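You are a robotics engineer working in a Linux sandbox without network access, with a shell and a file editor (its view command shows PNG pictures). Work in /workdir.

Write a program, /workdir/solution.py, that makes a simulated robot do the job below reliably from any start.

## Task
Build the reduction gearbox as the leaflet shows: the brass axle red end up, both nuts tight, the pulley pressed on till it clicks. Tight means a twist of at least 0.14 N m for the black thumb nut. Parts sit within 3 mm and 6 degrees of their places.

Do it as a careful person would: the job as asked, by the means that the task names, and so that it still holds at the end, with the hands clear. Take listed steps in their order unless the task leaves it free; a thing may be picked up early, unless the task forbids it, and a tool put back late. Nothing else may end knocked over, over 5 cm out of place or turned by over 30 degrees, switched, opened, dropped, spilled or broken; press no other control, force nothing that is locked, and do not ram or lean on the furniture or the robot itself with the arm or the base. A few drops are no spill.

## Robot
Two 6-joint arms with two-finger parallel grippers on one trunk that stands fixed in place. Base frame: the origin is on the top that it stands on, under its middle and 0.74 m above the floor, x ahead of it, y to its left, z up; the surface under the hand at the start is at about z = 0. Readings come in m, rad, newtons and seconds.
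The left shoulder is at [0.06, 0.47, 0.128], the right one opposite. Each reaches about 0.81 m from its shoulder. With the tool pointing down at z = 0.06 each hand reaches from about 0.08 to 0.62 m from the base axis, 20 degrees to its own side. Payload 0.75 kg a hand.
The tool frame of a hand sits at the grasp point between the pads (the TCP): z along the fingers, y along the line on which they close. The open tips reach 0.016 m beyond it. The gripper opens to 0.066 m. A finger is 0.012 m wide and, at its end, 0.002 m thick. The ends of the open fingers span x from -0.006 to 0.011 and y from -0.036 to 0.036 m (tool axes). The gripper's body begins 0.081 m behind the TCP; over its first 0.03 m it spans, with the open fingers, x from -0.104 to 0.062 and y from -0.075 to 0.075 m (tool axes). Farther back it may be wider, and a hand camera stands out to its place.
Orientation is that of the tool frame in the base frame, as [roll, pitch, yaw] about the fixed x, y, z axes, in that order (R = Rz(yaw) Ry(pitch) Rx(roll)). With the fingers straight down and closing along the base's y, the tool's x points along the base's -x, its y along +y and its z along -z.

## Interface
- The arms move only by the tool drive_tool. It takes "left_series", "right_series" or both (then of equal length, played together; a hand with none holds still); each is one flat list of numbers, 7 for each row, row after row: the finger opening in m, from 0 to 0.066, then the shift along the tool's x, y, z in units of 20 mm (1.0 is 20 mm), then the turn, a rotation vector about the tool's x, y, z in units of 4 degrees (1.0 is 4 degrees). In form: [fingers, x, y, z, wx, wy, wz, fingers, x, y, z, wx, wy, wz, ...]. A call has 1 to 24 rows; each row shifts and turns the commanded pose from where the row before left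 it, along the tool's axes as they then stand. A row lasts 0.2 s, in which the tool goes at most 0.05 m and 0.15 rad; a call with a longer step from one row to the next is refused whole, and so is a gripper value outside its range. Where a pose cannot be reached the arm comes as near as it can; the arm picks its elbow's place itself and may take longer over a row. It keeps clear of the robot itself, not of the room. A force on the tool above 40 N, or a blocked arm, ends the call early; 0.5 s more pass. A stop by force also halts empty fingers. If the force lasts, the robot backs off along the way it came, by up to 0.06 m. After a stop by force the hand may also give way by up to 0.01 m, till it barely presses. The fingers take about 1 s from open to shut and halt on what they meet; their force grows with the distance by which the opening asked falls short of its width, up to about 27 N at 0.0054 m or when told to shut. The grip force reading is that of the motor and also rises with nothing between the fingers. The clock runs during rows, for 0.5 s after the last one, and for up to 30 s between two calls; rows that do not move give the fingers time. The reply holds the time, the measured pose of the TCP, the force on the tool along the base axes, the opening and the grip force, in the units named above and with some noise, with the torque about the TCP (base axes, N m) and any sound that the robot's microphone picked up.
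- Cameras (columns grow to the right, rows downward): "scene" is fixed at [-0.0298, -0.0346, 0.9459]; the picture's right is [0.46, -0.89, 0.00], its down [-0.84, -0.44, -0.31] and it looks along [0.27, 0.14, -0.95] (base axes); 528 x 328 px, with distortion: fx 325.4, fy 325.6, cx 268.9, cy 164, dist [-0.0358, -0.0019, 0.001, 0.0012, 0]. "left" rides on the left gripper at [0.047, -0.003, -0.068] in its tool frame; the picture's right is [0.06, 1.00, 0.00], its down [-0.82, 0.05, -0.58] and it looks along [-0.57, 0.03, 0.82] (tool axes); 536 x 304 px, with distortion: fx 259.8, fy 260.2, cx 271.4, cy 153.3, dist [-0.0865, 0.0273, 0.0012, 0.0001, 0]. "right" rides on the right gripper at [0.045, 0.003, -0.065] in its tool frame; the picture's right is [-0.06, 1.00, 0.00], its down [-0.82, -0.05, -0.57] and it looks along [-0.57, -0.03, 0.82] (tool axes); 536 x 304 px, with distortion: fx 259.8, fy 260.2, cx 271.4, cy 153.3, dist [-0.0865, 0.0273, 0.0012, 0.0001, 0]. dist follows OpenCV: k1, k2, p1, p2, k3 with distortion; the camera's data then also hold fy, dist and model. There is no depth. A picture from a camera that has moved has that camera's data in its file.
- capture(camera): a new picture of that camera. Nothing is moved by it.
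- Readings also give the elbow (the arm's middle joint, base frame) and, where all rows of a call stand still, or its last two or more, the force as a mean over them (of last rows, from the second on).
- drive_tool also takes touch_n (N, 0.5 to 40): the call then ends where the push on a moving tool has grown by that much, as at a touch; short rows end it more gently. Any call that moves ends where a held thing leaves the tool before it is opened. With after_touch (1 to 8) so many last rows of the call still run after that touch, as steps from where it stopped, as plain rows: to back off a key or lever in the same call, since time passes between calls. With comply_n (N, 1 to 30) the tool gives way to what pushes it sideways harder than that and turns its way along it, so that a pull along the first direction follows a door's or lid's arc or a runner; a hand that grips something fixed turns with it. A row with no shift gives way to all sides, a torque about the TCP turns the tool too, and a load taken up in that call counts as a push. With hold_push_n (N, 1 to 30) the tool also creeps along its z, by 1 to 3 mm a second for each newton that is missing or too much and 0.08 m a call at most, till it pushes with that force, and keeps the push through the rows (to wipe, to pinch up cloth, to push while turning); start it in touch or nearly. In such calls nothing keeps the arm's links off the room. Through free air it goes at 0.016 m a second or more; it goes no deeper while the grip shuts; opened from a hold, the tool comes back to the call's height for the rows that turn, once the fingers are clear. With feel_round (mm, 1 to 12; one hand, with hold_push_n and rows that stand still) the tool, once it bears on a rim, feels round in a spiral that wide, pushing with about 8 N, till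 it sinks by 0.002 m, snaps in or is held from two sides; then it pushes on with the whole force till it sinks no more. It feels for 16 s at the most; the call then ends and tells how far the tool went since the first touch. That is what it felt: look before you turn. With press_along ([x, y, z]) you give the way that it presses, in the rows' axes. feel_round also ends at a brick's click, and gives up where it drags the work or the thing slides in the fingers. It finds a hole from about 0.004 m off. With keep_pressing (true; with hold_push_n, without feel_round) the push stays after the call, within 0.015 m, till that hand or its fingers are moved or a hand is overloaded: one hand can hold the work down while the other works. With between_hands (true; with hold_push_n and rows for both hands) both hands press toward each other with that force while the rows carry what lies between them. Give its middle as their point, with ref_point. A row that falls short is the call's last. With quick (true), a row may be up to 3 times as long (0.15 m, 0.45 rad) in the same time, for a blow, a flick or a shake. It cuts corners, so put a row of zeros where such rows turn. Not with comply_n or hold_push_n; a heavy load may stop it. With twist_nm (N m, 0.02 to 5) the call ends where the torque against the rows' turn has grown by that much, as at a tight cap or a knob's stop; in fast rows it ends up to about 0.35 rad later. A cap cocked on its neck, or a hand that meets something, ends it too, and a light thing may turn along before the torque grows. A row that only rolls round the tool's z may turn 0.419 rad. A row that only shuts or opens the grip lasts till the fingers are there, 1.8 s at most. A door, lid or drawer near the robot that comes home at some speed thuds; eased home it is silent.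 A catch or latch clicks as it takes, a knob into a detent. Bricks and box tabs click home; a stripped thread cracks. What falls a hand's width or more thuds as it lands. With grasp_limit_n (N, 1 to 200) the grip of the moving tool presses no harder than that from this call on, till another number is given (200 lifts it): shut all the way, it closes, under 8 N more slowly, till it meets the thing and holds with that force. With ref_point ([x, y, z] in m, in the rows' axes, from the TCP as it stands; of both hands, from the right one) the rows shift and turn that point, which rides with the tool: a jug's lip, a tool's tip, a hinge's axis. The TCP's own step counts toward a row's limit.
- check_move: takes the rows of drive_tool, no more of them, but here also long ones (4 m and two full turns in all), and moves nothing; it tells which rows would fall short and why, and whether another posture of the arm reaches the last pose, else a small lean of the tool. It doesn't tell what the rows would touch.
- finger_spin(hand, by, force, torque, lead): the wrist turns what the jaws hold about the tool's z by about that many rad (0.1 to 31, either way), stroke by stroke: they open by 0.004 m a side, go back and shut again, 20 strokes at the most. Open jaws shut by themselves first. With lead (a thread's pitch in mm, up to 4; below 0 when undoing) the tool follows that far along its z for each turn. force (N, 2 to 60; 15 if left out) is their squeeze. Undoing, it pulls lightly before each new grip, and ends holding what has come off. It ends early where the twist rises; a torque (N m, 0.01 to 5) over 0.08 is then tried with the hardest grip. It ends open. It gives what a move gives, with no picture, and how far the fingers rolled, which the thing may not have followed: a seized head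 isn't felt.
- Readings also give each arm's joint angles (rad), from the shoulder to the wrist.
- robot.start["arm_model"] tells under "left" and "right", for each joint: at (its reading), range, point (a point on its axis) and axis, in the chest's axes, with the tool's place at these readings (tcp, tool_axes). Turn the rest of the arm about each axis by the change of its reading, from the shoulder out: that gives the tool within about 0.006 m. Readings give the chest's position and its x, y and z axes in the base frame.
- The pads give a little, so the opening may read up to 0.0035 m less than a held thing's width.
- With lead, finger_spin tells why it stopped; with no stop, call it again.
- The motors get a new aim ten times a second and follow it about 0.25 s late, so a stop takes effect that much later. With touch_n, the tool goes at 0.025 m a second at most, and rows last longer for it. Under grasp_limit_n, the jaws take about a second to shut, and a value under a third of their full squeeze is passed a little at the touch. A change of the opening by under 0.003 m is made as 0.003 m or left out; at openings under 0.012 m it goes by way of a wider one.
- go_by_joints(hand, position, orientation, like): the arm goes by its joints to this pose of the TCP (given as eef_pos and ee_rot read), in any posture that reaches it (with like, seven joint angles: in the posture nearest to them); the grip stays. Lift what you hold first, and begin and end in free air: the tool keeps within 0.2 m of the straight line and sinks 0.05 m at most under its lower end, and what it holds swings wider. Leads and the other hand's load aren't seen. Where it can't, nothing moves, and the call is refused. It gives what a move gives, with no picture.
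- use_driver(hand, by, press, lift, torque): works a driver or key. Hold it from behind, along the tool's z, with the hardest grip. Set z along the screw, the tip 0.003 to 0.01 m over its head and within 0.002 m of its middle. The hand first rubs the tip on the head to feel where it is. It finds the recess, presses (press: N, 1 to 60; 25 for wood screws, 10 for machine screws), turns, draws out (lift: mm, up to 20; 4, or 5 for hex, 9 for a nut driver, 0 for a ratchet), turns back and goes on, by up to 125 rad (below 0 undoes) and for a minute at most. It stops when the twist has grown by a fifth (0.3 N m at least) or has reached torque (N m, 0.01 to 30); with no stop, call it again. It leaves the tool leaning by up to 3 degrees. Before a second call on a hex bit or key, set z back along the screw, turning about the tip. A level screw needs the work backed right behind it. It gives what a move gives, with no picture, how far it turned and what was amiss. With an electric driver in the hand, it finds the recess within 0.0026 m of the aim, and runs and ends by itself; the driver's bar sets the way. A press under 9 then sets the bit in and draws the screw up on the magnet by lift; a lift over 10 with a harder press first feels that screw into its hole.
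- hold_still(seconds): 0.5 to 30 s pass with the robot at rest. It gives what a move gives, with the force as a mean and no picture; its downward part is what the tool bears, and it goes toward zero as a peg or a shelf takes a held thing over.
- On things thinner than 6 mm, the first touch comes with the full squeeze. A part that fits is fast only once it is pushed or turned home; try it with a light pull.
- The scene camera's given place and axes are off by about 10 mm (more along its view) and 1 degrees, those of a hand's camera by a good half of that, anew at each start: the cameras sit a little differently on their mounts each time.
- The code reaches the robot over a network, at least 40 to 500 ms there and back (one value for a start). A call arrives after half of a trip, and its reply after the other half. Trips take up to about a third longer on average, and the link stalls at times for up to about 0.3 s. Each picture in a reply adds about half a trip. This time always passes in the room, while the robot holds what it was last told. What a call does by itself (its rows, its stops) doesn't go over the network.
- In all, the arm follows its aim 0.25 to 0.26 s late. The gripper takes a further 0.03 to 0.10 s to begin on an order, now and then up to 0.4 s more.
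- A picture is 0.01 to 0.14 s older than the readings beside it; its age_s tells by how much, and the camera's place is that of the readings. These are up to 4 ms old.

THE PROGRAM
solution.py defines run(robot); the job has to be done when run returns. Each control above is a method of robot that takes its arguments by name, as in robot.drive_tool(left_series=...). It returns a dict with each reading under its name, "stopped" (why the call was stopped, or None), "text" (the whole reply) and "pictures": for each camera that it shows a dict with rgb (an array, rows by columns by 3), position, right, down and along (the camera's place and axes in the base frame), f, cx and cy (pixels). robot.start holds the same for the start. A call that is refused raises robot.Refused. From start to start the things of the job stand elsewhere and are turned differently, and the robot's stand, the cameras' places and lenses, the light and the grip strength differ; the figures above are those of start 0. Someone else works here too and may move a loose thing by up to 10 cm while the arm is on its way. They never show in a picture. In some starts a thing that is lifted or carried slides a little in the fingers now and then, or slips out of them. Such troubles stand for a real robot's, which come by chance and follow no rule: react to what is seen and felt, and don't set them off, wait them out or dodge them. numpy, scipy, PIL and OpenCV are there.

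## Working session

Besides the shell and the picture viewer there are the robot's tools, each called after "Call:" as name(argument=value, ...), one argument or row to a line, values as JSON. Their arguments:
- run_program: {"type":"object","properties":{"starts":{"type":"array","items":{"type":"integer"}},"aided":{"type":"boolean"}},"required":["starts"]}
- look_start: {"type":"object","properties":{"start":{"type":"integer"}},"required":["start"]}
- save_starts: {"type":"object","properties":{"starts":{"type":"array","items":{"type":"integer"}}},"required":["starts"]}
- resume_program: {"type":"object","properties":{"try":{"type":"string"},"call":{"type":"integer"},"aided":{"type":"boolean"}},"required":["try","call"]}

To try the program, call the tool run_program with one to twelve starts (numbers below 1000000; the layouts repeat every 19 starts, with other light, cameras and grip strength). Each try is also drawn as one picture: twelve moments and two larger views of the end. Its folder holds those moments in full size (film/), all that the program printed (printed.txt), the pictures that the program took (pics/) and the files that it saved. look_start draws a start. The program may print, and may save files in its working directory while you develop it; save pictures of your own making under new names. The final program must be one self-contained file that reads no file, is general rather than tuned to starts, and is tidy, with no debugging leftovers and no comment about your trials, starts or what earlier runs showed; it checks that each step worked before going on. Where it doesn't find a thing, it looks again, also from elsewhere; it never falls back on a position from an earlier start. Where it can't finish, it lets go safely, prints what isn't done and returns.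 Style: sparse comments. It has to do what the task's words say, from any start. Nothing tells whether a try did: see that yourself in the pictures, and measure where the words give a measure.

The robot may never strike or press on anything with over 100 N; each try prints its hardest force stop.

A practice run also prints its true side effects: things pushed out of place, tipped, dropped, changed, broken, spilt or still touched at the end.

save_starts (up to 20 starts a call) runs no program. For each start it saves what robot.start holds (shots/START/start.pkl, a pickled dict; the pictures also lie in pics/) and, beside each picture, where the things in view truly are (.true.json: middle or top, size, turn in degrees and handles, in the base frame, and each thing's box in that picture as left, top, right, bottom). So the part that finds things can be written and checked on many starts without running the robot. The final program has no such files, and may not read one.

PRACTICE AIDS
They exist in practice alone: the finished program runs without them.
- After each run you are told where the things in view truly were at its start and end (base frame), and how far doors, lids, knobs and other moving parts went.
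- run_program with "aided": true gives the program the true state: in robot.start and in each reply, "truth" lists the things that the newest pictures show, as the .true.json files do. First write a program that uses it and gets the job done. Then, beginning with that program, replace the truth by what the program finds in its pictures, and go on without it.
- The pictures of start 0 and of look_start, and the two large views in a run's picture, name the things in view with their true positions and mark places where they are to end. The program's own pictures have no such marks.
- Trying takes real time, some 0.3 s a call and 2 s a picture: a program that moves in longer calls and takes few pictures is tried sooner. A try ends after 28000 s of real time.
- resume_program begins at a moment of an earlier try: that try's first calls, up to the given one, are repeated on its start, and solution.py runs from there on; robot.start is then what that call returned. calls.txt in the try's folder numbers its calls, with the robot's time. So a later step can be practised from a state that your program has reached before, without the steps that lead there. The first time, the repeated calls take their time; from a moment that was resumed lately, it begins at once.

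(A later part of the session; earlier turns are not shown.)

```bash
cd /workdir && sed -n 420,760p src/g_job.py
```

```text
    def fetch(self, step):
        """Takes up the part for a step; one that cannot go straight to its place is taken to be laid elsewhere."""
        parts = self.room.all(step.kind)
        for part in parts:
            if part.lost:
                self.find(part)
        parts = [part for part in parts if part.form != part.kind] or parts
        plans = [(*self.plan(part, part.pose, step), part, part.lying) for part in parts if not self.propped(part)]
        if all(plan[0] > self.patience for plan in plans):
            plans += [(*self.plan(part, part.pose), part, False) for part in parts if part.form not in SLOTS.values()]
        _, arm, T, pose, part, rights = min(plans, key=lambda plan: plan[0])
        if T is None:
            part.lost = True
            raise Trouble(f'the {step.kind} is out of reach')
        trace('=== plan', step, part.form, _, arm.side, 'lean', np.degrees(attitude(T)[1]), arm.joints(T), rights)  # dev
        part.pose = pose
        self.use(arm)
        self.pick(part, T, rights)

    def pick(self, part, T, rights):
        arm, grip, floor = self.arm, GRIPS[part.form], part.pose[2, 3]
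        lean, others, planned = attitude(T)[1], self.room.near(part), part.pose
        backed = T @ shift(0, 0, -max(50, (CRUISE + TIP - T[2, 3]) / -T[2, 2]))
        self.travel(min(backed, self.raised(T), key=self.unease))
        for rise in (None, part.shape.height - grip.tips + 10, 5, 0):
            if rise is not None:
                if arm.grip == OPEN:
                    arm.fingers(opening(part))
                moved = shift(*(part.pose - planned)[:3, 3]) if part.shape.round else part.pose @ inv(planned)
                self.settle(shift(0, 0, rise) @ moved @ T, 3 if rise else 1)
            view = self.look()
            reach = 6 if rise is None or rise > 5 else 2.5
            along = 0 if part.rod and rise is not None else reach
            fit = view.match(part.shape, part.pose, (along, reach, 0), self.doubt(view, part.pose, 1.5), others)
            trace('sees', part.form, fit.support, fit.seen, untwist(inv(part.pose) @ fit.pose) * [1, 1, 1, 57, 57, 57], 'in tool', (inv(view.tool) @ fit.pose)[:3, 3], 'true', true_of(part.kind, fit.pose), view=view, fits=[(part.shape, fit.pose, others)])  # dev
            if rise is None and fit.seen < 0.5 and fit.support < 0.55:
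                continue
            if fit.support < (0.18 if part.rod else 0.42 if 'gear' in part.kind else 0.37):
                part.lost = True
                raise Trouble(f'the {part.kind} is not where it was')
            part.pose = level(fit.pose, floor)
            if rise != 0 and not part.upturned and view.shows_underside(part.kind, fit.pose @ part.shape.rest):
                part.become(part.form if part.lying else 'upturned ' + part.kind, part.pose @ flat(0, 0, pi))
                raise Trouble(f'the {part.kind} is the wrong way round')
        arm.fingers(0, grasp_limit_n=200)
        trace('shut', arm.gap, arm.reply[arm.side + '_grip_force'], arm.force)  # dev
        hold = inv(view.tool) @ fit.pose
        if rights:
            hold = hold @ part.shape.rest
            part.become(part.kind, view.tool @ hold)
        self.take(part, hold)
        self.move(shift(0, 0, 34) @ arm.pose(), 8)
        view = self.look()
        if rights and 'axle' in part.kind:
            self.take(part, inv(view.tool) @ view.search(part.shape, view.tool @ self.hold, (0, 0, 10), 0.5))
        self.see_load(view)
        if 'axle' not in part.kind and abs(lean) < STEEP and (self.askew() or self.slid() > 2.5):
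            self.set_down(level(part.pose, floor) @ inv(self.hold), floor)
            raise Trouble(f'the {part.kind} slid in the fingers')

    def take(self, part, hold):
        """Notes a new load, which the pads have centred and squared."""
        axis = hold[:3, 0 if part.lying else 2]
        hold = frame(rot(*np.cross(axis, axis * [1, 0, 1])) @ hold[:3, :3], hold[:3, 3] * [1, 0, 1])
        self.load, self.hold, self.taken, self.hold_support = part, hold, hold, 1.
        self.hold_spread = own_axes(spread_of(0.6, 0.25, 0.6, 0.4, 1.5, 1), hold, frame(p=hold[:3, 3])) \
            + spread_of(0, 0, 0, 0, 0, 5 if part.shape.round else 0.1)
        self.check_grip()

    def holds(self):
        return -4.5 < self.arm.gap - GRIPS[self.load.form].width < 2.5

    def check_grip(self):
        if not self.holds():
            raise Trouble(f'the {self.load.kind} is not in the fingers')

    def slid(self):
        return (self.hold - self.taken)[2, 3]

    def askew(self):
        most = radians(10 if self.load.shape.round else 25)
        return abs(slant(self.hold) - slant(self.taken)) > most or self.hold_support < 0.33

    def see_load(self, view):
        """Measures how the part sits in the fingers, where it may have slid down or tilted."""
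        self.check_grip()
        shape, holds = self.load.shape, [self.hold, self.taken][:1 + (self.hold is not self.taken)]
        fits = [view.match(shape, view.tool @ hold, (1, 1, 0), self.hold_spread) for hold in holds]
        fit = fits[-1] if fits[-1].support > fits[0].support + 0.03 else fits[0]
        if fit.support < max(0.45, 0.88 * self.hold_support) and not self.load.rod:
            least, axes = fit.support + 0.1, flat(0, 0, attitude(view.tool)[0])
            for tilt in np.radians([0, -8, 8, -16, 16, -24, 24, -32, 32]):
                pose = shift(0, 0, -4) @ view.tool @ tilted(self.hold, tilt, (2, 0, TIP - 7))
                pose = view.search(shape, pose, (2, 0, 6), 1., axes=axes)
                other = view.match(shape, pose, (0.5, 0.5, 0.5), self.hold_spread * 3)
                end_on = 'axle' in self.load.kind and view.facing(other.pose) > 0.993
                if other.support > least and not end_on:
                    fit, least = other, other.support + 0.02
        self.hold_support = fit.support
        trace('held', view.gap, fit.support, fit.seen, 'moved', (inv(view.tool) @ fit.pose - self.hold)[:3, 3], 'up', np.degrees((inv(view.tool) @ fit.pose)[:2, 2]), 'est', fit.pose[:3, 3], 'true', true_of(self.load.kind, fit.pose), view=view, fits=[(self.load.shape, fit.pose, [])])  # dev
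        if fit.support > 0.4:
            self.hold = inv(view.tool) @ fit.pose
        self.load.pose = view.tool @ self.hold

    def free_spots(self, part):
        """Places where a part can wait, the handiest first."""
        if part.kind == 'bridge plate':
            yield level(part.home, REST_HEIGHT)
        reach = part.shape.radius + 24
        patch = grid(*[np.linspace(-reach, reach, 9)] * 2, [3])
        patch = patch[norm(patch, axis=1) < reach + 1]
        handy = (part.pose[:2, 3] + 3 * np.array([250, 0])) / 4
        for x, y in sorted(grid(range(140, 411, 30), range(-180, 391, 30)), key=lambda spot: norm(spot - handy)):
            if self.room.clearance(patch + [x, y, 0], [part]) > 3:
                yield flat(x, y, heading(self.bed.pose))

    def lay_down(self, step):
        """Sets the load down where a hand can take it from to its place, and tells whether there was such a spot.

        A part that is held slantwise is let go a little short of upright, and rocks onto its foot.
        """
        arm, part, best = self.arm, self.load, (np.inf, None, 0)
        if part.upturned:
            return self.tip_over()
        angle = 0 if part.lying else slant(self.hold)
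        hold = tilted(self.hold, np.clip(angle, -0.66, 0.66) - angle, self.hold[:3, 3])
        for spot in itertools.islice(self.free_spots(part), 25):
            for pose in (spot @ flat(0, 0, turn) for turn in (YAWS[::3] if part.lying else [0])):
                cost, T = self.puts(part, hold, arm, pose, CRUISE, [0] if part.lying else YAWS)
                if cost < best[0]:
                    cost += min(self.plan(part, pose, step)[0], 50)
                    best = min(best, (cost, T, spot[2, 3]), key=lambda option: option[0])
            if best[0] < 4:
                break
        trace('=== lay down', part.form, best[0], None if best[1] is None else best[1][:3, 3])  # dev
        if best[1] is None:
            return False
        self.patience += 4
        self.set_down(*best[1:])
        return True

    def tip_over(self):
        """Sets an upturned load on its rim. A gear cannot stand so; it is turned on till it topples onto its foot."""
        part, best = self.load, (np.inf, None)
        topples = 'gear' in part.kind
        lean = slant(self.hold) + np.copysign(radians(112 if topples else 85), -slant(self.hold))
        for spot in itertools.islice(self.free_spots(part), 40):
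            poses = [frame(R, spot[:3, 3] - R @ self.hold[:3, 3]) for R in (tool_down(yaw, lean) for yaw in YAWS)]
            poses = [(0., self.lowered(T, 0)) for T in poses]
            best = min(best, self.room.best_pose(self.arm, poses, opening(part), [part], (0, 15, CRUISE)),
                       key=lambda option: option[0])
            if best[0] < 4:
                break
        trace('=== tip over', part.form, np.degrees(lean), best[0], None if best[1] is None else (best[1][:3, 3], self.arm.joints(best[1])))  # dev
        if best[1] is None:
            return False
        pose = best[1] @ self.hold
        self.set_down(best[1], 0)
        middle = apply(pose, [0, 0, part.shape.height / 2])
        part.become(part.kind if topples else 'lying ' + part.kind, flat(*middle[:2], atan2(-pose[1, 2], -pose[0, 2])))
        part.lost = topples
        return True

    def lowered(self, T, floor):
        """T at the height where the load rests on floor, or the gripper's body is just clear of it."""
        load = apply(T @ self.hold, self.load.shape.points)[:, 2].min()
        fingers, body = (apply(T, points)[:, 2].min() for points in hand_points(round(opening(self.load))))
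        return shift(0, 0, -min(load - floor, fingers, body - 10)) @ T

    def set_down(self, T, floor):
        part = self.load
        self.travel(self.raised(T, floor + 14))
        self.see_load(self.look())
        self.arm.go(shift(0, 0, -2) @ self.lowered(T, floor), 4, learn=False)
        trace('set down', (self.arm.pose() @ self.hold)[:3, 3], self.arm.force)  # dev
        part.pose = level(self.arm.pose() @ self.hold, floor)
        self.let_go(opening(part), 40)

    def let_go(self, gap, rise):
        self.load = None
        self.arm.ease()
        self.arm.fingers(gap)
        self.move(shift(0, 0, rise) @ self.arm.pose(), 10)
        self.arm.fingers(OPEN)


# ---------------------------------------------------------------- the assembly

WATCHED = spread_of(2, 2, 0.05, 0.05, 0.05, 0.5)
THREAD = 6.
TIGHT = 0.215
HARDEST_PUSH = 30.


class Job(Handler):
    """Fits the parts to the bed. A part that has been let go on its place is placed, till it is seen to be home."""

    def __init__(self, robot):
        super().__init__(robot)
        self.placed, self.felt_home = None, False
        self.done = self.turned = 0

    def see_bed(self, view, spread, reach):
        bed, others = self.bed, [part for part in (self.load, self.placed) if part]
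        fit = view.match(bed.shape, bed.pose, (1, 1, 0), spread, others)
        if reach:
            other = view.match(bed.shape, bed.pose, (reach, reach, 0), spread, others)
            fit = other if other.support > fit.support + 0.05 else fit
        if reach and fit.support < 0.55 and fit.seen > 0.3:
            other = view.match(bed.shape, view.hunt(bed.shape, bed.pose, 30, others), (3, 3, 0), spread, others)
            fit = other if other.support > max(0.55, fit.support + 0.1) and other.seen > 0.3 else fit
        trace('bed', fit.support, fit.seen, untwist(inv(bed.pose) @ fit.pose) * [1, 1, 1, 57, 57, 57], 'at', fit.pose[:3, 3], 'true', true_of('bed', fit.pose), view=view, fits=[(bed.shape, fit.pose, others)])  # dev
        if fit.support < 0.4 or fit.seen < 0.12:
            return fit._replace(spread=spread)
        bed.pose = fit.pose
        return fit

    def watch_bed(self, step):
        """Makes sure where the bed is, by looks at the whole of it."""
        bed = self.bed
        for attempt in range(4):
            if attempt == 2:
                self.find(bed)
            bed.pose = level(bed.pose, 0)
            yaws = heading(bed.pose) + pi / 2 + attempt % 2 * 0.6 + YAWS[::2]
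            view = self.look_at(apply(bed.pose, [step.x / 2, 0, BED_HEIGHT]), 150, yaws, aheads=(-10,))
            if view and self.see_bed(view, self.doubt(view, bed.pose, 2), 7).support > 0.55:
                bed.pose = level(bed.pose, 0)
                return
        raise Trouble('the bed is not seen well')

    def over(self, step, z, T, aside=(0, 0), turn=0.):
        """The tool's pose, turned about like T, that holds the load upright over its place."""
        goal = self.bed.pose @ shift(step.x + aside[0], aside[1], z)
        if self.load.shape.round:
            turn += heading(inv(goal) @ T @ self.hold)
        return goal @ flat(0, 0, turn) @ inv(self.hold)

    def foot(self, step):
        """Where the load's foot is, from its place on the bed's underside."""
        return (inv(self.bed.pose) @ self.arm.pose() @ self.hold)[:3, 3] - [step.x, 0, 0]

    def beside_post(self, step, T, way):
        """A pose of the held bridge from which one of the posts is in view."""
        poses = [self.over(step, step.mouth + 20, T, way * np.array(aside))
                 for aside in ((75, 40), (75, -40), (55, 45), (55, -45), (25, 45), (25, -45), (0, 45))]
        return min(poses, key=self.unease)

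    def approach(self, step, T, watched):
        """Comes down to the mouth from look to look. The bridge would hide the bed, so it comes from the sides."""
        spread = None
        for station, z in enumerate((max(100, step.mouth + 35), step.mouth + 16, step.mouth + 6)):
            beside = station < 2 and not self.load.shape.round
            goal = self.beside_post(step, T, 1 - 2 * station) if beside else self.over(step, z, T)
            if station:
                self.move(goal, 12)
            else:
                self.travel(goal)
            view = self.look()
            self.see_load(view)
            wobble = own_axes(self.arm.wobble(view.q), self.bed.pose)
            if station:
                fit = self.see_bed(view, spread + wobble * (1 if beside else 0.3), 3 * beside)
            elif watched:
                fit = self.see_bed(view, WATCHED + wobble, 3)
            else:
                fit = self.see_bed(view, self.doubt(view, self.bed.pose, 2), 7)
                if fit.support < 0.55 or fit.seen < 0.2:
                    self.watch_bed(step)
                    return self.approach(step, T, True)
            if fit.support < 0.33 < fit.seen or beside and fit.support < 0.45 and self.room.early():
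                raise Trouble('the bed is not seen where it was')
            spread = fit.spread

    def hover(self, step, T, aside):
        """Holds the load just above the mouth, and well over the spot."""
        for _ in range(4):
            foot = self.foot(step)
            clear = 2 < foot[2] - step.mouth < 9
            trace('hover', aside, foot - [0, 0, step.mouth])  # dev
            if clear and norm(foot[:2] - aside) < 0.4:
                break
            goal = self.over(step, foot[2] if clear else step.mouth + 6, T, aside if foot[2] > step.mouth + 2 else foot)
            self.follow([self.arm.finely(goal, self.hold[:3, 3])], learn=clear)

    def bear(self, step, T, aside, z, force, wiggle=0.):
        """Lets the load bear down toward height z, while it circles and turns a little."""
        turn = wiggle * (0.08 if self.load.shape.round else 0.008)
        round_trip = [(0, 0, 0), (1, 0, 1), (0, 1, -1), (-1, 0, 1), (0, -1, -1), (1, 0, 0), (0, 0, 0)]
        poses = [self.over(step, z, T, aside + wiggle * np.array(xy), turn * way)
                 for *xy, way in (np.repeat(round_trip, 2, 0) if wiggle else round_trip[:1])]
        self.arm.press(poses, self.hold[:3, 3], force)
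        trace('  bear', force, wiggle, 'to', z, self.foot(step), self.arm.force, sounds(self.arm))  # dev
        self.check_grip()

    def sink(self, step, T, aside, goal, wiggles):
        """Lets the load sink to a height. Where it halts, each (force, size) of wiggles is tried."""
        while (z := self.foot(step)[2]) > goal:
            for force, size in [(4, 0), *wiggles]:
                self.bear(step, T, aside, min(z - 2.5, step.mouth - 1), force, size)
                if self.foot(step)[2] < max(z - 1, goal):
                    break
            else:
                return False
        return True

    def enter(self, step, T, sweep):
        """Tries the likeliest spots one after the other, till the load sinks into the mouth or takes the thread."""
        spots = grid(*[np.arange(-3, 3.1, 0.25)] * 2)
        gaps = norm(spots[:, None] - spots, axis=2)
        belief = (1 + (spots ** 2).sum(1) / 1.5) ** -2.5
        bite, wiggles = 3.5, [(4, 0.8)] if sweep else [(5, 1), (9, 1.5)]
        if not self.load.shape.round:
            bite, wiggles = 8.5, [(5, 1), (6, 1.5), (7, 2)]
        for attempt in range(8):
            aside = spots[((gaps < 0.9) @ belief).argmax()]
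            if attempt:
                self.move(self.over(step, step.mouth + 7, T, self.foot(step)), 4)
                self.see_load(self.look())
            self.hover(step, T, aside)
            if self.sink(step, T, aside, step.mouth - bite, wiggles) and not sweep:
                return (aside + self.foot(step)[:2]) / 2
            if sweep and self.start_thread(step, T, sweep):
                return aside
            belief *= 1 - 0.85 * np.exp(-(norm(spots - aside, axis=1) / 1.1) ** 4)
        raise Trouble(f'the {step.kind} did not go in')

    def lower(self, step, T, aside):
        """Leads the load down to where it is let go."""
        self.sink(step, T, aside, step.low + 1.5, [(5, 1), (7, 1.5), (9, 2), (12, 2)])
        z = self.foot(step)[2]
        wedged = step.kind == 'bridge plate' and z > step.seat + 4 and self.room.early()
        if wedged or z > step.mouth - min(8, (step.mouth - step.low) / 2):
            raise Trouble(f'the {step.kind} did not go down')
        if step.low == step.seat and z > step.seat:
            self.bear(step, T, aside, z - 2, 4)

    def press_on(self, step, T, aside):
        """Presses the held pulley harder and harder, till it clicks."""
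        self.sink(step, T, aside, step.seat + 3, [(5, 1), (7, 1.5)])
```

```bash
cd /workdir && sed -n 760,1060p src/g_job.py
```

```text
        self.sink(step, T, aside, step.seat + 3, [(5, 1), (7, 1.5)])
        for force in range(8, 50, 4):
            z = self.foot(step)[2]
            if self.clicked() or z < step.seat - 3.5 or self.arm.force[2] > HARDEST_PUSH:
                return
            self.bear(step, T, aside, max(step.seat, z - 1), force)

    def clicked(self):
        return 'snap' in self.arm.heard or 'click' in self.arm.heard

    def push(self, step, height):
        """Pushes the placed part home with the fingertips, and feels whether it is there."""
        part, top = self.placed, step.seat + self.placed.shape.height
        point, gap = np.array([6.5, 0, TIP + 0.5]), 0 if step.kind == 'motor' or 'axle' in step.kind else 9
        yaws = YAWS if part.shape.round else heading(self.bed.pose) + np.array([0, pi])

        def at(z, R):
            return frame(R, apply(self.bed.pose, [step.x, 0, z]) - R @ point)

        def tips():
            return apply(inv(self.bed.pose) @ arm.pose(), point)[2]

        poses = [(lean / 10, at(top + 1, tool_down(yaw, radians(lean)))) for yaw in yaws for lean in (0, 10, 20, 30)]
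        _, T, arm = min(((*self.room.best_pose(arm, poses, gap + 3, [part], (0, 60)), arm) for arm in self.arms),
                        key=lambda option: option[0] + 3 * (option[2] is not self.arm))
        self.felt_home = False
        if T is None:
            return
        self.use(arm)
        R, hover = T[:3, :3], max(top + height, step.mouth) + 7
        self.travel(at(hover + 25, R))
        self.see_bed(view := self.look(), self.doubt(view, self.bed.pose, 1.5), 3)
        arm.fingers(gap + 6 * bool(gap))
        self.settle(at(hover, R), 1)
        self.settle(at(top + height + 6, R), 1)
        arm.fingers(gap)
        for force in (4, 8, 12, 18, 24, *range(28, 50 * (step.kind == 'pulley'), 4)):
            before = np.inf
            while top - 4 < tips() < before - 0.8:
                before = tips()
                arm.press([at(max(top - 1, before - 2.5), R)], point, force)
                trace('push', force, apply(inv(self.bed.pose) @ arm.pose(), point) - [step.x, 0, top], arm.force, sounds(arm))  # dev
            felt = tips() - top
            self.felt_home = self.clicked() if step.kind == 'pulley' else -3 < felt < 1.5 and force > 4
            if self.felt_home or felt < -4 or arm.force[2] > HARDEST_PUSH:
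                break
        self.move(at(top + max(felt, 0) + 5, R), 5)
        self.let_go(gap + 6, hover - top + 20)

    # ------------------------------------------------------------ the nuts

    def roll_span(self, step):
        """The tool's pose over a tight nut, at the start of the last joint's widest free span, and that span."""
        arm = self.arm
        q = arm.joints(frame(tool_down(0), apply(self.bed.pose, [step.x, 0, step.seat + 3.5 + TIP])))

        def free(angle):
            return self.room.risk(arm, arm.pose(np.r_[q[:5], angle]), 34, [self.load, self.placed]) < 10

        spans = [list(angles) for clear, angles in itertools.groupby(np.arange(-2.9, 2.95, 0.1), free) if clear]
        span = max(spans, key=len, default=[])
        trace('span', span[:1], span[-1:])  # dev
        if len(span) < 6:
            raise Trouble('there is no room to turn the nut')
        return arm.pose(np.r_[q[:5], span[0]]), span[0], span[-1]

    def start_thread(self, step, T, sweep):
        """Turns the nut on the stud's tip, and tries with a light pull whether the thread has taken it."""
        arm, point, start = self.arm, self.hold[:3, 3], self.foot(step)
        turns = np.linspace(0, sweep, int(sweep / 0.12) + 2)
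        arm.press([self.over(step, start[2] - 1, T, start, -turn) for turn in turns], point, 3)
        turned = self.foot(step)
        trace('turned', turned, arm.force)  # dev
        for _ in range(2):
            arm.press([self.over(step, self.foot(step)[2] + 1, T, turned, -sweep)], point, -4)
            trace('pull', self.foot(step), arm.force)  # dev
        arm.ease()
        return self.foot(step)[2] < turned[2] + 1.8

    def straddle_nut(self, step, low, seated):
        """Turns the open fingers back and centres them on the nut; for the last twist, their pads' middle."""
        arm, nut = self.arm, self.placed
        stopped = arm.reply['stopped']
        arm.fingers(32)
        if stopped:
            arm.go(shift(0, 0, 12) @ arm.pose(), 5, learn=False)
            arm.sync()
        arm.roll(low - arm.q[5])
        nut.pose[2, 3] = self.bed.pose[2, 3] + step.seat + (0 if seated else max(0, THREAD - self.turned / (2 * pi)))
        for _ in range(3):
            view = self.look()
            fit = view.match(nut.shape, nut.pose, (4, 4, 0), spread_of(2, 2, 1, 0.5, 0.5, 5))
            trace('nut', self.turned, fit.support, (inv(view.tool) @ fit.pose)[:3, 3], fit.pose[:3, 3] - nut.pose[:3, 3], 'true', true_of('thumb nut', fit.pose), view=view, fits=[(nut.shape, fit.pose, [])])  # dev
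            if fit.support < 0.4:
                raise Trouble('the nut is not seen on its stud')
            nut.pose = level(fit.pose, (nut.pose[2, 3] + fit.pose[2, 3]) / 2)
            T = frame(tool_down(attitude(arm.pose())[0]), nut.pose[:3, 3] + (3.2 + TIP) * UP) @ shift(-2 * seated, 0, 0)
            miss = norm(T[:3, 3] - arm.pose()[:3, 3])
            if miss > 1.3:
                self.settle(T, 1.3)
            if miss < 5:
                break

    def tighten(self, step, low, high):
        """Runs the nut down with a light grip, seats it slowly with a hard one, and twists it tight twice over."""
        arm, seated, met, firm, torque = self.arm, False, False, 0, TIGHT
        for _ in range(int(45 / (high - low)) + 10):
            self.straddle_nut(step, low, seated)
            free = 0 if met else min(high - low, (THREAD - 0.7) * 2 * pi - self.turned)
            arm.fingers(0, grasp_limit_n=9 if free > 0.5 else 200)
            before = arm.q[5]
            if seated:
                arm.roll(0.35, 0.025, twist_nm=torque)
            elif free > 0.5:
                arm.roll(free, twist_nm=0.08)
            else:
                arm.roll(high - low, 0.07, twist_nm=0.1)
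            self.turned += max(0, arm.q[5] - before)
            stopped = 'torque' in (arm.reply['stopped'] or '') and arm.gap > 15
            firm += seated and stopped
            torque -= 0.015 * (seated and not stopped and torque > 0.19)
            seated, met = stopped, met or stopped
            trace('stroke', arm.q[5] - before, seated, firm, arm.gap, arm.force, arm.reply[arm.side + '_moment'], sounds(arm))  # dev
            if firm == 2:
                self.felt_home = True
                self.let_go(31, 40)
                return arm.sync()
        raise Trouble('the nut did not get tight')

    # ------------------------------------------------------------ the steps

    def way_down(self, step):
        """The best (cost, tool's pose, foot's height) to let the load go at its place."""
        options = [(*self.delivers(self.load, self.hold, self.arm, step._replace(low=low)), low)
                   for low in (step.low, step.low + 4, step.low + 8) if low == step.low or low < step.mouth - 7]
        return min(options, key=lambda option: option[0] + option[2])

    def deliver(self, step, wary):
        """Brings the load to its place and lets it go there, or lays it down to be taken anew."""
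        arm, part = self.arm, self.load
        stands, slantwise = 'axle' not in step.kind, abs(slant(self.hold)) > radians(42)
        if part.form != part.kind or stands and slantwise:
            if not self.lay_down(step):
                raise Trouble(f'there is no place to lay the {part.kind} down')
            return
        awry = self.askew() or step.kind == 'thumb nut' and abs(slant(self.taken)) > radians(5)
        if stands and (awry or self.way_down(step)[0] > self.patience + 4) and self.lay_down(step):
            return
        watched = wary or slantwise or not part.shape.round
        if watched:
            self.watch_bed(step)
        self.bed.pose = level(self.bed.pose, 0)
        _, T, low = self.way_down(step)
        trace('=== deliver', _, low, None if T is None else arm.joints(T))  # dev
        if T is None:
            raise Trouble(f'the place of the {step.kind} is out of reach')
        sweep = 0
        if step.kind == 'thumb nut':
            T, first, last = self.roll_span(step)
            sweep = min(2.5, last - first)
        self.approach(step, T, watched)
        if stands and self.askew() and self.lay_down(step):
            return
        arm.heard = ''
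        aside = self.enter(step, T, sweep)
        if sweep:
            self.place(step, False)
            self.turned = sweep
            return self.tighten(step, first, last)
        if step.kind == 'pulley':
            self.press_on(step, T, aside)
        else:
            self.lower(step._replace(low=low), T, aside)
        self.place(step, self.clicked() if step.kind == 'pulley' else self.foot(step)[2] < step.seat + 2)
        self.let_go(GRIPS[step.kind].width + 9, step.mouth - step.seat + 25)

    def place(self, step, felt_home):
        self.load.pose = self.bed.pose @ shift(step.x, 0, step.seat)
        self.load, self.placed, self.felt_home, self.turned = None, self.load, felt_home, 0

    def inspect(self, step):
        """How far above its seat the placed part is seen, from the side."""
        part, bed, span = self.placed, self.bed, step.mouth - step.seat
        support, height = 0, 0
        for turn in (0, 0.7, -0.7):
            bed.pose = level(bed.pose, 0)
            point = apply(bed.pose, [step.x, 0, step.seat + part.shape.height])
            yaws = heading(bed.pose) + pi / 2 + turn + YAWS[::2]
            view = self.look_at(point, max(70, 125 - point[2]), yaws, 15, (-35,))
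            if not view:
                continue
            part.pose = bed.pose @ shift(step.x, 0, step.seat)
            if self.see_bed(view, self.doubt(view, bed.pose, 2), 4).support < 0.4:
                self.watch_bed(step)
                continue
            seat = bed.pose @ shift(step.x, 0, step.seat)
            spread = spread_of(0.5, 0.5, 1.5, 1, 1, 5 if part.shape.round else 0.3)
            fit = view.match(part.shape, seat, (0.5, 0.5, 1), spread, [bed])
            higher = view.search(part.shape, seat @ shift(0, 0, span / 2 + 2), (0, 0, span / 2), 1., [bed])
            higher = view.match(part.shape, higher, (0.5, 0.5, 1), spread, [bed])
            trace('inspect', step.kind, fit.support, fit.seen, (inv(seat) @ fit.pose)[:3, 3], 'or', higher.support, (inv(seat) @ higher.pose)[:3, 3], 'true', true_of(step.kind, seat), view=view, fits=[(part.shape, fit.pose, [bed])])  # dev
            fit = higher if higher.support > fit.support + 0.08 else fit
            support, height = max((support, height), (fit.support, (inv(seat) @ fit.pose)[2, 3]))
            if support > 0.55:
                break
        if support < 0.4:
            part.pose, part.lost, self.placed = level(part.pose, 0), True, None
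            raise Trouble(f'the {step.kind} is not on its place')
        return max(height, 0)

    def finish(self, step):
        """Makes sure that the placed part is home; one that will not go there is left to be taken up again."""
        part, height = self.placed, self.inspect(step)
        if step.kind == 'thumb nut':
            if height > 2.5 or not self.felt_home:
                T, first, last = self.roll_span(step)
                self.travel(shift(0, 0, 25) @ T)
                self.tighten(step, first, last)
                if self.inspect(step) > 3:
                    raise Trouble('the nut sticks above its seat')
        elif height > 2 or not self.felt_home:
            self.push(step, height)
            height = 0 if self.felt_home else self.inspect(step)
            if height > 2.5:
                part.pose, self.placed = level(part.pose, self.bed.pose[2, 3] + step.seat + height), None
                raise Trouble(f'the {step.kind} sticks above its seat')
        if step.kind == 'pulley' and not self.felt_home:
            raise Trouble('the pulley did not click')
        self.room.things.remove(part)
        self.bed.shape, self.placed = self.bed.shape.carrying(part.shape, step.x, step.seat), None

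    def recover(self, step):
        """Brings the hand up into free air. A part that has left it may be on its place, or is to be looked for."""
        arm, part = self.arm, self.load
        if part and not self.holds():
            foot = self.foot(step)
            if norm(foot[:2]) < 5 and foot[2] < step.mouth + 15:
                self.place(step, False)
            else:
                self.load, part.pose, part.lost = None, level(arm.pose() @ self.hold, 0), True
        if not self.load:
            arm.fingers(min(OPEN, max(arm.gap + 8, 14)))
        arm.go(self.raised(shift(0, 0, 10 * (arm.pose()[2, 3] < 180)) @ arm.pose()), 10, learn=False)
        arm.sync()
        if not self.load:
            arm.fingers(OPEN)

    def do(self, step):
        troubled, self.patience, self.room.mishaps = False, AWKWARD, []
        for _ in range(14):
            checkpoint(self, 'step')  # dev
            try:
                if troubled:
                    self.recover(step)
                    checkpoint(self, 'recovered')  # dev
                wary, troubled = troubled and bool(self.load), False
                if not self.load and not self.placed:
                    self.fetch(step)
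                if self.load:
                    self.deliver(step, wary)
                if self.placed:
                    return self.finish(step)
            except (Trouble, self.robot.Refused) as trouble:
                print(f'{step.kind}: {trouble}')
                trace('TROUBLE', trouble, sounds(self.arm))  # dev
                self.room.mishaps.append(self.arm.pose())
                troubled = True
        raise Impasse(f'the {step.kind} could not be fitted')

    def build(self):
        for step in STEPS[self.done:]:
            self.do(step)
            self.done += 1

    def withdraw(self):
        """Lays down what the hand still holds, and takes it away from the work."""
        step = STEPS[min(self.done, len(STEPS) - 1)]
        for _ in range(3):
            try:
                self.recover(step)
                if self.load:
                    self.lay_down(step)
                return self.park()
            except (Trouble, self.robot.Refused) as trouble:
                print(trouble)


def run(robot):
    job = Job(robot)
    try:
        job.survey()
        job.build()
        print('The gearbox is built.')
    except (Impasse, Trouble, robot.Refused) as trouble:
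        print(f'Stopped, as {trouble}. Not fitted:', ', '.join(step.kind for step in STEPS[job.done:]))
    job.withdraw()
```

```bash
cd /workdir && cat src/f_world.py; sed -n 1,211p src/b_shapes.py
```

```text
# ---------------------------------------------------------------- the table

# Survey poses round a shoulder: radius, degrees toward the other arm, degrees of lean.
SURVEY = [(150, -10, -18), (205, 35, -27), (205, 80, -27), (300, 85, -10), (300, 57, -10), (300, 28, -10),
          (300, 0, -10), (420, 15, 0), (450, 35, 0), (500, 52, 5), (470, 68, 0)]
LOOSE = {'rack': 1, 'green gear': 1, 'yellow gear': 1, 'pulley': 1, 'white gear': 1, 'thumb nut': 2, 'short collar': 1,
         'long collar': 1, 'motor': 1}
REST_HEIGHT, BED_HEIGHT = 12., 22.
ON_TABLE = spread_of(4, 4, 0.1, 0.1, 0.1, 4)


def own_axes(spread, pose, axes=np.eye(4)):
    """A twist's covariance, given along axes, in the frame of pose."""
    A = adjoint(inv(pose) @ axes)
    return A @ spread @ A.T


def level(pose, floor):
    return flat(*pose[:2, 3], heading(pose), floor)


def apart(a, b):
    return norm(a[:2, 3] - b[:2, 3])


def sight(view, shape, floor=0., doubt=1., others=(), most=3):
    """Likely places of a shape in a picture, the best first, as (merit, fit).

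    doubt tells how many times worse than a calibrated one the camera's pose is known.
    """
    found = []
    proposals = view.proposals(shape, floor, view.eye + 200 * view.camera[:3, 2], 300, most, others)
    if shape.radius > 40 and len(shape.paint) == 1:
        proposals += [(colour, pose @ flat(0, 0, pi)) for colour, pose in proposals]
    for colour, pose in proposals:
        if view.outline(shape, pose, others)[1] < (0.7 if shape.round else 0.35):
            continue
        spread = ON_TABLE + own_axes(spread_of(1.5, 1.5, 1.5, 0.3, 0.3, 0.3), pose, view.camera) * doubt ** 2
        fit = view.match(shape, pose, (5, 5, 0), spread, others)
        if shape.radius > 40:
            fit = view.fit(shape, pose, spread, others, fit.pose, (8, 6, 4, 3, 2, 1.5) if doubt > 2 else (3, 2, 1.5))
        if fit.seen > (0.8 if shape.round else 0.4):
            found.append((fit.support * min(1., 0.5 + 0.7 * colour), fit))
    return sorted(found, key=lambda pair: -pair[0])


def gather(views, kind, floor, doubt, least, taken=()):
    """Groups the sightings of a kind by place. Gives (thing, sightings), the best attested first."""
    groups, tolerance = [], 10 * doubt
    found = [(merit, view, fit) for view in views for merit, fit in sight(view, SHAPES[kind], floor, doubt)]
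    for merit, view, fit in sorted(found, key=lambda item: -item[0]):
        pose = level(fit.pose, floor)
        if merit < least or any(thing.covers(pose) for thing in taken):
            continue
        for group in groups:
            thing = group[1]
            aligned = thing.shape.round or abs(heading(inv(pose) @ thing.pose)) < 0.3
            if aligned and apart(thing.pose, pose) < tolerance:
                break
        else:
            group = [0., Thing(kind, pose), []]
            groups.append(group)
        group[0] += (merit - least + 0.05) * fit.seen
        group[2].append((view, group[1], fit))
    return [group[1:] for group in sorted(groups, key=lambda group: -group[0])]


# ---------------------------------------------------------------- planning

TIP = 18.
TRUNK = Shape(cores=[(0, 52, 0, 110), (0, 18, 0, 900)])
ARM_FOOT = Shape(cores=[(0, 95, 0, 20), (0, 55, 0, 170)])
REST = Shape(blocks=[(62, 13, 0, REST_HEIGHT)])


def finger_section(z):
    """A finger's back, front and thickness at these places along the tool."""
    return (np.interp(z, [-70, -45, -20, TIP], values)
            for values in ([-30, -24, -15, -4], [30, 27, 16, 10], [40, 33, 20, 2]))


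@lru_cache(None)
def hand_points(gap):
    """Points on the fingers, and on the gripper's body with its camera."""
    levels = np.arange(TIP, -70, -6.)
    back, front, thick = finger_section(levels)
    fingers = np.vstack([np.c_[back + (front - back) * u, side * (gap / 2 + thick * v), levels] for side in (-1, 1)
                         for u, v in ((0, 0), (1, 0), (0, .5), (1, .5), (0, 1), (.5, 1), (1, 1))])
    wide = 42 + gap / 2
    body = np.vstack([grid(np.linspace(-104, 62, 12), [-25, 0, 25], [-81, -111, -150]),
                      grid([-30, 0, 30], np.linspace(-wide, wide, 9), [-81, -111]),
                      grid([64], [-21, 0, 21], [-56]), grid([80], [-21, 21], [-75])])
    return fingers, body


def hand_distances(points, gap):
    """How near points in the tool's frame come to the fingers, and to the gripper's body."""
    x, y, z = points[:, 0], abs(points[:, 1]), points[:, 2]
    back, front, thick = finger_section(z)
    fingers = np.max([back - x, x - front, gap / 2 - y, y - gap / 2 - thick, z - TIP], 0)
    body = np.min([np.max([abs(x - middle) - length, y - width, z - end], 0) for middle, length, width, end
                   in ((-21, 83, 25, -81), (0, 30, 42 + gap / 2, -81), (55, 10, 21, -56))], 0)
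    return fingers.min(), body.min()


class Room:
    """What is known of the things round the robot."""

    def __init__(self, arms):
        self.things, self.mishaps = [], []
        self.fixtures = [(TRUNK, np.eye(4))] + [(ARM_FOOT, flat(*arm.shoulder[:2])) for arm in arms]
        self.leaflet, self.neighbour, self.wall = 1000, -1000, max(arm.shoulder[1] for arm in arms) + 135

    def furnish(self, bridge):
        """Places the bridge's rest, and from it the leaflet, the next kit on the right and the wall on the left."""
        x, y = bridge.pose[:2, 3]
        self.fixtures[3:] = [(REST, level(bridge.pose, 0))]
        self.leaflet, self.neighbour, self.wall = x + 145, y - 315, max(self.wall, y + 655)

    def ours(self, pose):
        return pose[1, 3] > self.neighbour

    def open_table(self, pose):
        return -30 < pose[0, 3] < self.leaflet and self.clearance(apply(pose, [[0, 0, 3]]), fixtures_only=True) > 0

    def early(self):
        """Whether little has gone wrong in this step so far, so that a doubt is worth a new attempt."""
        return len(self.mishaps) < 4

    def all(self, kind):
        return [thing for thing in self.things if thing.kind == kind]

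    def known(self, *but):
        return [thing for thing in self.things if thing not in but and not thing.lost]

    def near(self, thing):
        return [other for other in self.known(thing) if apart(other.pose, thing.pose) < 160 + other.shape.radius]

    def clearance(self, points, but=(), fixtures_only=False):
        centre = points.mean(0)
        spread = norm(points - centre, axis=1).max() + 40
        solids = self.fixtures + [(thing.shape, thing.pose) for thing in self.known(*but) if not fixtures_only]
        return min([40.] + [shape.distance(apply(inv(pose), points)).min() for shape, pose in solids
                            if norm(pose[:2, 3] - centre[:2]) < spread + shape.radius
                            and points[:, 2].min() < pose[2, 3] + shape.height + 40])

    def strain(self, arm, T):
        """How awkward a pose is for the arm's joints; infinite where it is out of reach."""
        q = arm.joints(T)
        if not 0.5 <= q[2] <= 2.7 or abs(q[3]) > 1.2 or q[4] < 0.4 or np.minimum(q - arm.low, arm.high - q).min() < 0.1:
            return np.inf
        return ((max(0, 1.15 - q[2]) / 0.35) ** 2 + 0.4 * q[3] ** 2 + 0.03 * q[5] ** 2 + max(0, q[4] - 1.9) * 5
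                + arm.cramped(T))

    def margins(self, arm, T, gap, but):
        """The room that is left to the fingers, the gripper's body and the forearm, and to the wall and the leaflet."""
        fingers, body = (apply(T, points) for points in hand_points(gap))
        corners = np.vstack([apply(thing.pose, thing.shape.points) for thing in self.known(*but)] + [np.zeros(3)])
        near_fingers, near_body = hand_distances(apply(inv(T), corners), gap)
        joints, points = arm.chain(arm.joints(T))[2], np.vstack([fingers, body])
        return np.array([min(self.clearance(fingers, but), near_fingers) - 1,
                         min(self.clearance(body, but), near_body, body[:, 2].min()) - 4,
                         self.clearance(np.linspace(joints[2], joints[3], 12), but, True) - 36,
                         self.wall - max(joints[2, 1] + 110, points[:, 1].max() + 25),
                         (self.leaflet + 0.45 * points[:, 2] - points[:, 0])[points[:, 2] < 280].min(initial=999)])

    def risk(self, arm, T, gap, but=()):
        """How near the hand comes to things; infinite where it would touch."""
        margins = self.margins(arm, T, gap, but)
        if margins.min() < 0:
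            return np.inf
        return (1 - margins[[0, 1, 4]] / [8, 25, 80]).clip(0) ** 2 @ [3, 3, 28]

    def best_pose(self, arm, poses, gap, but=(), rises=(0.,)):
        """The cheapest of (cost, pose) pairs that the arm reaches freely, also when raised by rises.

        A pose like one at which something went wrong costs more.
        """
        def repeats(T):
            return sum(apart(T, M) < 90 and np.trace(T[:3, :3].T @ M[:3, :3]) > 2.95 for M in self.mishaps)

        rated = [(cost + 2 * repeats(T) + max(self.strain(arm, shift(0, 0, z) @ T) for z in (rises[0], rises[-1])), T)
                 for cost, T in poses]
        best = np.inf, None
        for cost, T in sorted(rated, key=lambda pair: pair[0]):
            if cost >= best[0]:
                break
            cost += max(self.risk(arm, shift(0, 0, rise) @ T, gap, but) for rise in rises)
            if cost < best[0] and (cost := cost + arm.squeeze(T)) < best[0]:
                best = cost, T
        return best


# ---------------------------------------------------------------- shapes

def circle(x, r, z):
    n = max(12, int(2.2 * r))
    a = (np.arange(n) + 0.5) * 2 * pi / n
    return np.c_[x + r * np.cos(a), r * np.sin(a), np.full(n, z), -np.sin(a), np.cos(a), np.zeros(n)]


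def segment(a, b, step=4.):
    a, b = np.array(a, float), np.array(b, float)
    n = max(2, int(norm(b - a) / step))
    t = (np.arange(n)[:, None] + 0.5) / n
    return np.c_[a + t * (b - a), np.tile((b - a) / norm(b - a), (n, 1))]


def tooth_edges(count, z):
    pitch, edges = 2 * pi / count, []
    for side in (-1, 1):
        tip, root = (rot(0, 0, side * half * pitch) @ [0.6 * (count + out), 0, z]
                     for half, out in ((0.12, 2), (0.34, -2)))
        edges.append(np.r_[(tip + root) / 2, (tip - root) / norm(tip - root)])
    edges.append([0.6 * (count + 2) - 0.15, 0, z, 0, 1, 0])
    pairs = np.reshape(edges, (-1, 3))
    return np.vstack([(pairs @ rot(0, 0, -k * pitch)).reshape(-1, 6) for k in range(count)])


class Shape:
    """Upright solids along the x axis, with the origin in the middle of the foot.

    rounds and cores: (x, radius, bottom, top), with and without clean edges; blocks: (half length,
    half width, bottom, top); rings: (x, radius, height); teeth: (count, bottom, top); paint:
    (colour, x, radius or half sizes, height).
    """

    def __init__(self, rounds=(), cores=(), blocks=(), rings=(), teeth=None, paint=()):
        self.rounds, self.blocks, self.rings, self.teeth, self.paint = rounds, blocks, rings, teeth, paint
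        self.cores = [*cores] + ([(0, 0.6 * teeth[0] - 0.5, *teeth[1:])] if teeth else [])
        self.solids = [*rounds, *self.cores]
        self.height = max(solid[3] for solid in [*self.solids, *blocks])
        self.round = not blocks
        self.radius = max([solid[1] for solid in self.solids] + [block[0] for block in blocks])
        edges = [circle(*ring) for ring in rings] + [circle(x, r, z) for x, r, *ends in rounds for z in ends]
        for length, width, *ends in blocks:
            for side, z in itertools.product((-1, 1), ends):
                edges += [segment((5 - length, side * width, z), (length - 5, side * width, z), 6),
                          segment((side * length, 5 - width, z), (side * length, width - 5, z))]
        self.fixed = np.vstack(edges + [np.zeros((0, 6))])
        self.lumps = [np.vstack([circle(x, r, z)[:, :3] for z in ends]) for x, r, *ends in self.solids]
        self.lumps += [grid(np.linspace(-length, length, 17), [-width, width], ends) for length, width, *ends in blocks]
        self.points, self.rest = np.vstack([*self.lumps, np.zeros(3)]), np.eye(4)
        if teeth:
            self.fine = tooth_edges(teeth[0], teeth[2])
            self.blurred = np.vstack([circle(0, 0.6 * teeth[0] + 0.3, z) for z in teeth[1:]])

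    def carrying(self, part, x, z):
        """This shape with another one standing on it."""
        def moved(rows, across):
            return [(row[0] + across, row[1], *(height + z for height in row[2:])) for row in rows]

        cores = moved(part.cores, x)
        if part.teeth:
            cores.append((x, 0.6 * part.teeth[0] + 1.5, z + part.teeth[1], z + part.teeth[2]))
        return Shape([*self.rounds, *moved(part.rounds, x)], self.cores + cores, [*self.blocks, *moved(part.blocks, 0)],
                     [*self.rings, *moved(part.rings, x)], paint=self.paint[:1])

    def edges(self, eye, fine=True):
        """Rows of point and direction, for the edges that can be seen from eye."""
        edges = [self.fixed]
        if self.teeth:
            edges.append(self.fine if fine and norm(eye) < TEETH_RANGE else self.blurred)
        for x, r, bottom, top in self.rounds:
            bearing = atan2(eye[1], eye[0] - x)
            half = acos(min(1, r / max(hypot(eye[0] - x, eye[1]), 1e-6)))
            if half > 0.5 and top - bottom > 4:
                for a in (bearing - half, bearing + half):
                    foot = x + r * cos(a), r * sin(a)
                    edges.append(segment((*foot, bottom + 1), (*foot, top - 1), 2.5))
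        edges = np.vstack(edges)
        return edges[~self.hides(edges[:, :3], eye)]

    def hides(self, points, eye, slack=0.3):
        way = eye - points
        way[abs(way) < 1e-9] = 1e-9
        hidden = np.zeros(len(points), bool)
        for x, r, bottom, top in self.solids:
            out = points[:, :2] - [x, 0]
            a, b = (way[:, :2] ** 2).sum(1), (out * way[:, :2]).sum(1)
            root = np.sqrt(np.maximum(b * b - a * ((out ** 2).sum(1) - (r - slack) ** 2), 0))
            levels = (np.array([[bottom + slack], [top - slack]]) - points[:, 2]) / way[:, 2]
            hidden |= (np.maximum((-b - root) / a, levels.min(0)).clip(0)
                       < np.minimum((root - b) / a, levels.max(0)).clip(None, 1))
        for length, width, bottom, top in self.blocks:
            low = (np.array([-length, -width, bottom]) + slack - points) / way
            high = (np.array([length, width, top]) - slack - points) / way
            hidden |= np.minimum(low, high).max(1).clip(0) < np.maximum(low, high).min(1).clip(None, 1)
        return hidden

    def distance(self, points):
        x, y, z = points.T
        sides = [(np.hypot(x - at, y) - r, bottom, top) for at, r, bottom, top in self.solids]
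        sides += [(np.maximum(abs(x) - length, abs(y) - width), bottom, top)
                  for length, width, bottom, top in self.blocks]
        return np.min([np.maximum(side, np.maximum(bottom - z, z - top)) for side, bottom, top in sides], 0)


class Tipped:
    """A round part that lies on its side with its top toward +x; rest is its upright frame."""
    round, teeth = False, None

    def __init__(self, upright, paint):
        self.upright, self.paint = upright, paint
        self.rest = frame(rot(0, pi / 2, 0), (-upright.height / 2, 0, upright.radius))
        self.radius, self.height = max(upright.radius, upright.height / 2), 2 * upright.radius
        self.lumps = [apply(self.rest, lump) for lump in upright.lumps]
        self.points = apply(self.rest, upright.points)

    def edges(self, eye):
        edges = self.upright.edges(apply(inv(self.rest), eye), fine=False)
        return np.c_[apply(self.rest, edges[:, :3]), edges[:, 3:] @ self.rest[:3, :3].T]

    def hides(self, points, eye, slack=0.3):
        return self.upright.hides(apply(inv(self.rest), points), apply(inv(self.rest), eye), slack)

    def distance(self, points):
        return self.upright.distance(apply(inv(self.rest), points))


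TEETH_RANGE = 260.
POCKET, FIRST, MIDDLE, OUTPUT, POSTS = -55., -25., 7.4, 42.2, (-84., 84.)
BUSHES = FIRST, MIDDLE, OUTPUT
SLOTS = {-38.: 'steel axle', 0.: 'steel axle', 38.: 'brass axle'}
SHAPES = {
    'bed': Shape(blocks=[(97.85, 31.95, 0.5, 21.9)],
                 rounds=[(x, 7.42, 22, 33.7) for x in BUSHES] + [(x, 6.35, 22, 66.5) for x in POSTS]
                 + [(x, 2.73, 66.5, 79.7) for x in POSTS],
                 rings=[(POCKET, 12.2, 22), (OUTPUT, 12, 22)] + [(x, 3.95, 34) for x in BUSHES],
                 paint=[('blue', 0, (98, 32), 19), ('red', OUTPUT, 12, 22)]),
    'bridge plate': Shape(blocks=[(95.9, 11.9, 0, 6)],
                          rings=[(x, 3.4, 6) for x in BUSHES + POSTS] + [(OUTPUT, 9, 6)],
                          paint=[('pale', 0, (96, 12), 6), ('red', OUTPUT, 9, 6)]),
    'rack': Shape(blocks=[(56, 13, 0, 3.8)], rounds=[(x, 7.9, 3.8, 17.5) for x in SLOTS],
                  rings=[(x, 3, 4.8) for x in (-19, 19)],
                  paint=[('dark', 0, (56, 13), 4), ('red', 38, 3.5, 65)]),
    'motor': Shape(rounds=[(0, 11.65, 1, 27.8)], teeth=(14, 28, 36.2), paint=[('brass', 0, 9, 35)]),
    'steel axle': Shape(rounds=[(0, 2.87, 1, 52.85)], rings=[(0, 1.96, 54.1)],
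                        paint=[('odd', 0, 3.5, z) for z in (14, 32, 49)]),
    'brass axle': Shape(rounds=[(0, 2.87, 1, 64.85)], rings=[(0, 1.96, 66.1)],
                        paint=[('odd', 0, 3.5, 16), ('odd', 0, 3.5, 40), ('red', 0, 3.5, 61)]),
    'long collar': Shape(rounds=[(0, 6.42, 0.3, 17.7)], rings=[(0, 3.15, 17.45)], paint=[('black', 0, 7.5, 9)]),
    'short collar': Shape(rounds=[(0, 6.38, 0.4, 8.65)], rings=[(0, 3.15, 8.4)], paint=[('orange', 0, 7, 5)]),
    'white gear': Shape(teeth=(36, 0, 6), cores=[(0, 8.5, 6, 16)], rings=[(0, 3.17, 16)],
                        paint=[('pale', 0, 21, 6), ('dark', 0, 5, 14)]),
    'yellow gear': Shape(teeth=(40, 0, 6), cores=[(0, 8.5, 6, 16)], rings=[(0, 3.17, 16)],
                         paint=[('yellow', 0, 24, 5)]),
    'green gear': Shape(teeth=(44, 0, 6), rounds=[(0, 8, 6, 14)], rings=[(0, 3.17, 14)],
                        paint=[('green', 0, 26.5, 5)]),
    'thumb nut': Shape(rounds=[(0, 10.85, 3, 11.9)], rings=[(0, 3, 11.9)], paint=[('black', 0, 11.5, 6)]),
    'pulley': Shape(rounds=[(0, 17, 0.7, 14)], paint=[('red', 0, 17.5, 8)]),
    'upturned white gear': Shape(teeth=(36, 10, 16), cores=[(0, 8.5, 0, 10)], rings=[(0, 3.17, 16)],
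                                 paint=[('pale', 0, 21, 16), ('dark', 0, 4, 16)]),
    'upturned yellow gear': Shape(teeth=(40, 10, 16), cores=[(0, 8.5, 0, 10)], rings=[(0, 3.17, 16)],
                                  paint=[('yellow', 0, 24, 14)]),
    'upturned green gear': Shape(teeth=(44, 8, 14), cores=[(0, 8, 0, 8)], rings=[(0, 3.17, 14)],
                                 paint=[('green', 0, 26.5, 12)]),
    'upturned thumb nut': Shape(rounds=[(0, 10.85, 0.1, 9), (0, 7.9, 9, 11.9)]),
    'upturned pulley': Shape(rounds=[(0, 17, 0.7, 14)], rings=[(0, 3, 14)]),
}
SHAPES.update({'lying ' + kind: Tipped(SHAPES[kind], paint) for kind, paint in {
    'motor': [('odd', -4, (14, 11), 14), ('brass', 14, 6, 14)],
    'steel axle': [('odd', 0, (27, 3.5), 3)],
    'brass axle': [('odd', 0, (33, 3.5), 3), ('red', 28, 4, 3)],
    'long collar': [('black', 0, (9, 6.5), 7)],
    'short collar': [('orange', 0, (5, 6.5), 7)],
    'thumb nut': [('black', 0, (6, 11), 11)],
    'pulley': [('red', 0, (8, 17), 17)]}.items()})
# What tells an underside: a colour, a radius where it is and one where it is not.
UNDERSIDES = {'thumb nut': ('brass', 5.7, 9.7), 'pulley': ('black', 1.2, 9)}


class Thing:
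    """Something on the table. Its form is its kind, with a word in front where it does not stand upright."""

    def __init__(self, kind, pose):
        self.kind = self.form = kind
        self.pose = self.home = pose
        self.shape, self.lost = SHAPES[kind], False

    def shaped(self, form):
        return self.shape if form == self.form else SHAPES[form]

    def become(self, form, pose):
        self.shape, self.form, self.pose, self.lost = self.shaped(form), form, pose, False

    @property
    def lying(self):
        return self.form.startswith('lying')

    @property
    def rod(self):
        """Whether it is a lying axle."""
        return self.lying and 'axle' in self.kind

    @property
    def upturned(self):
        return self.form.startswith('upturned')

    def covers(self, pose):
        """Whether the middle of pose lies within this thing's outline, on the same level."""
        return self.shape.distance(apply(inv(self.pose) @ pose, [[0, 0, 3.5]]))[0] < 3
```

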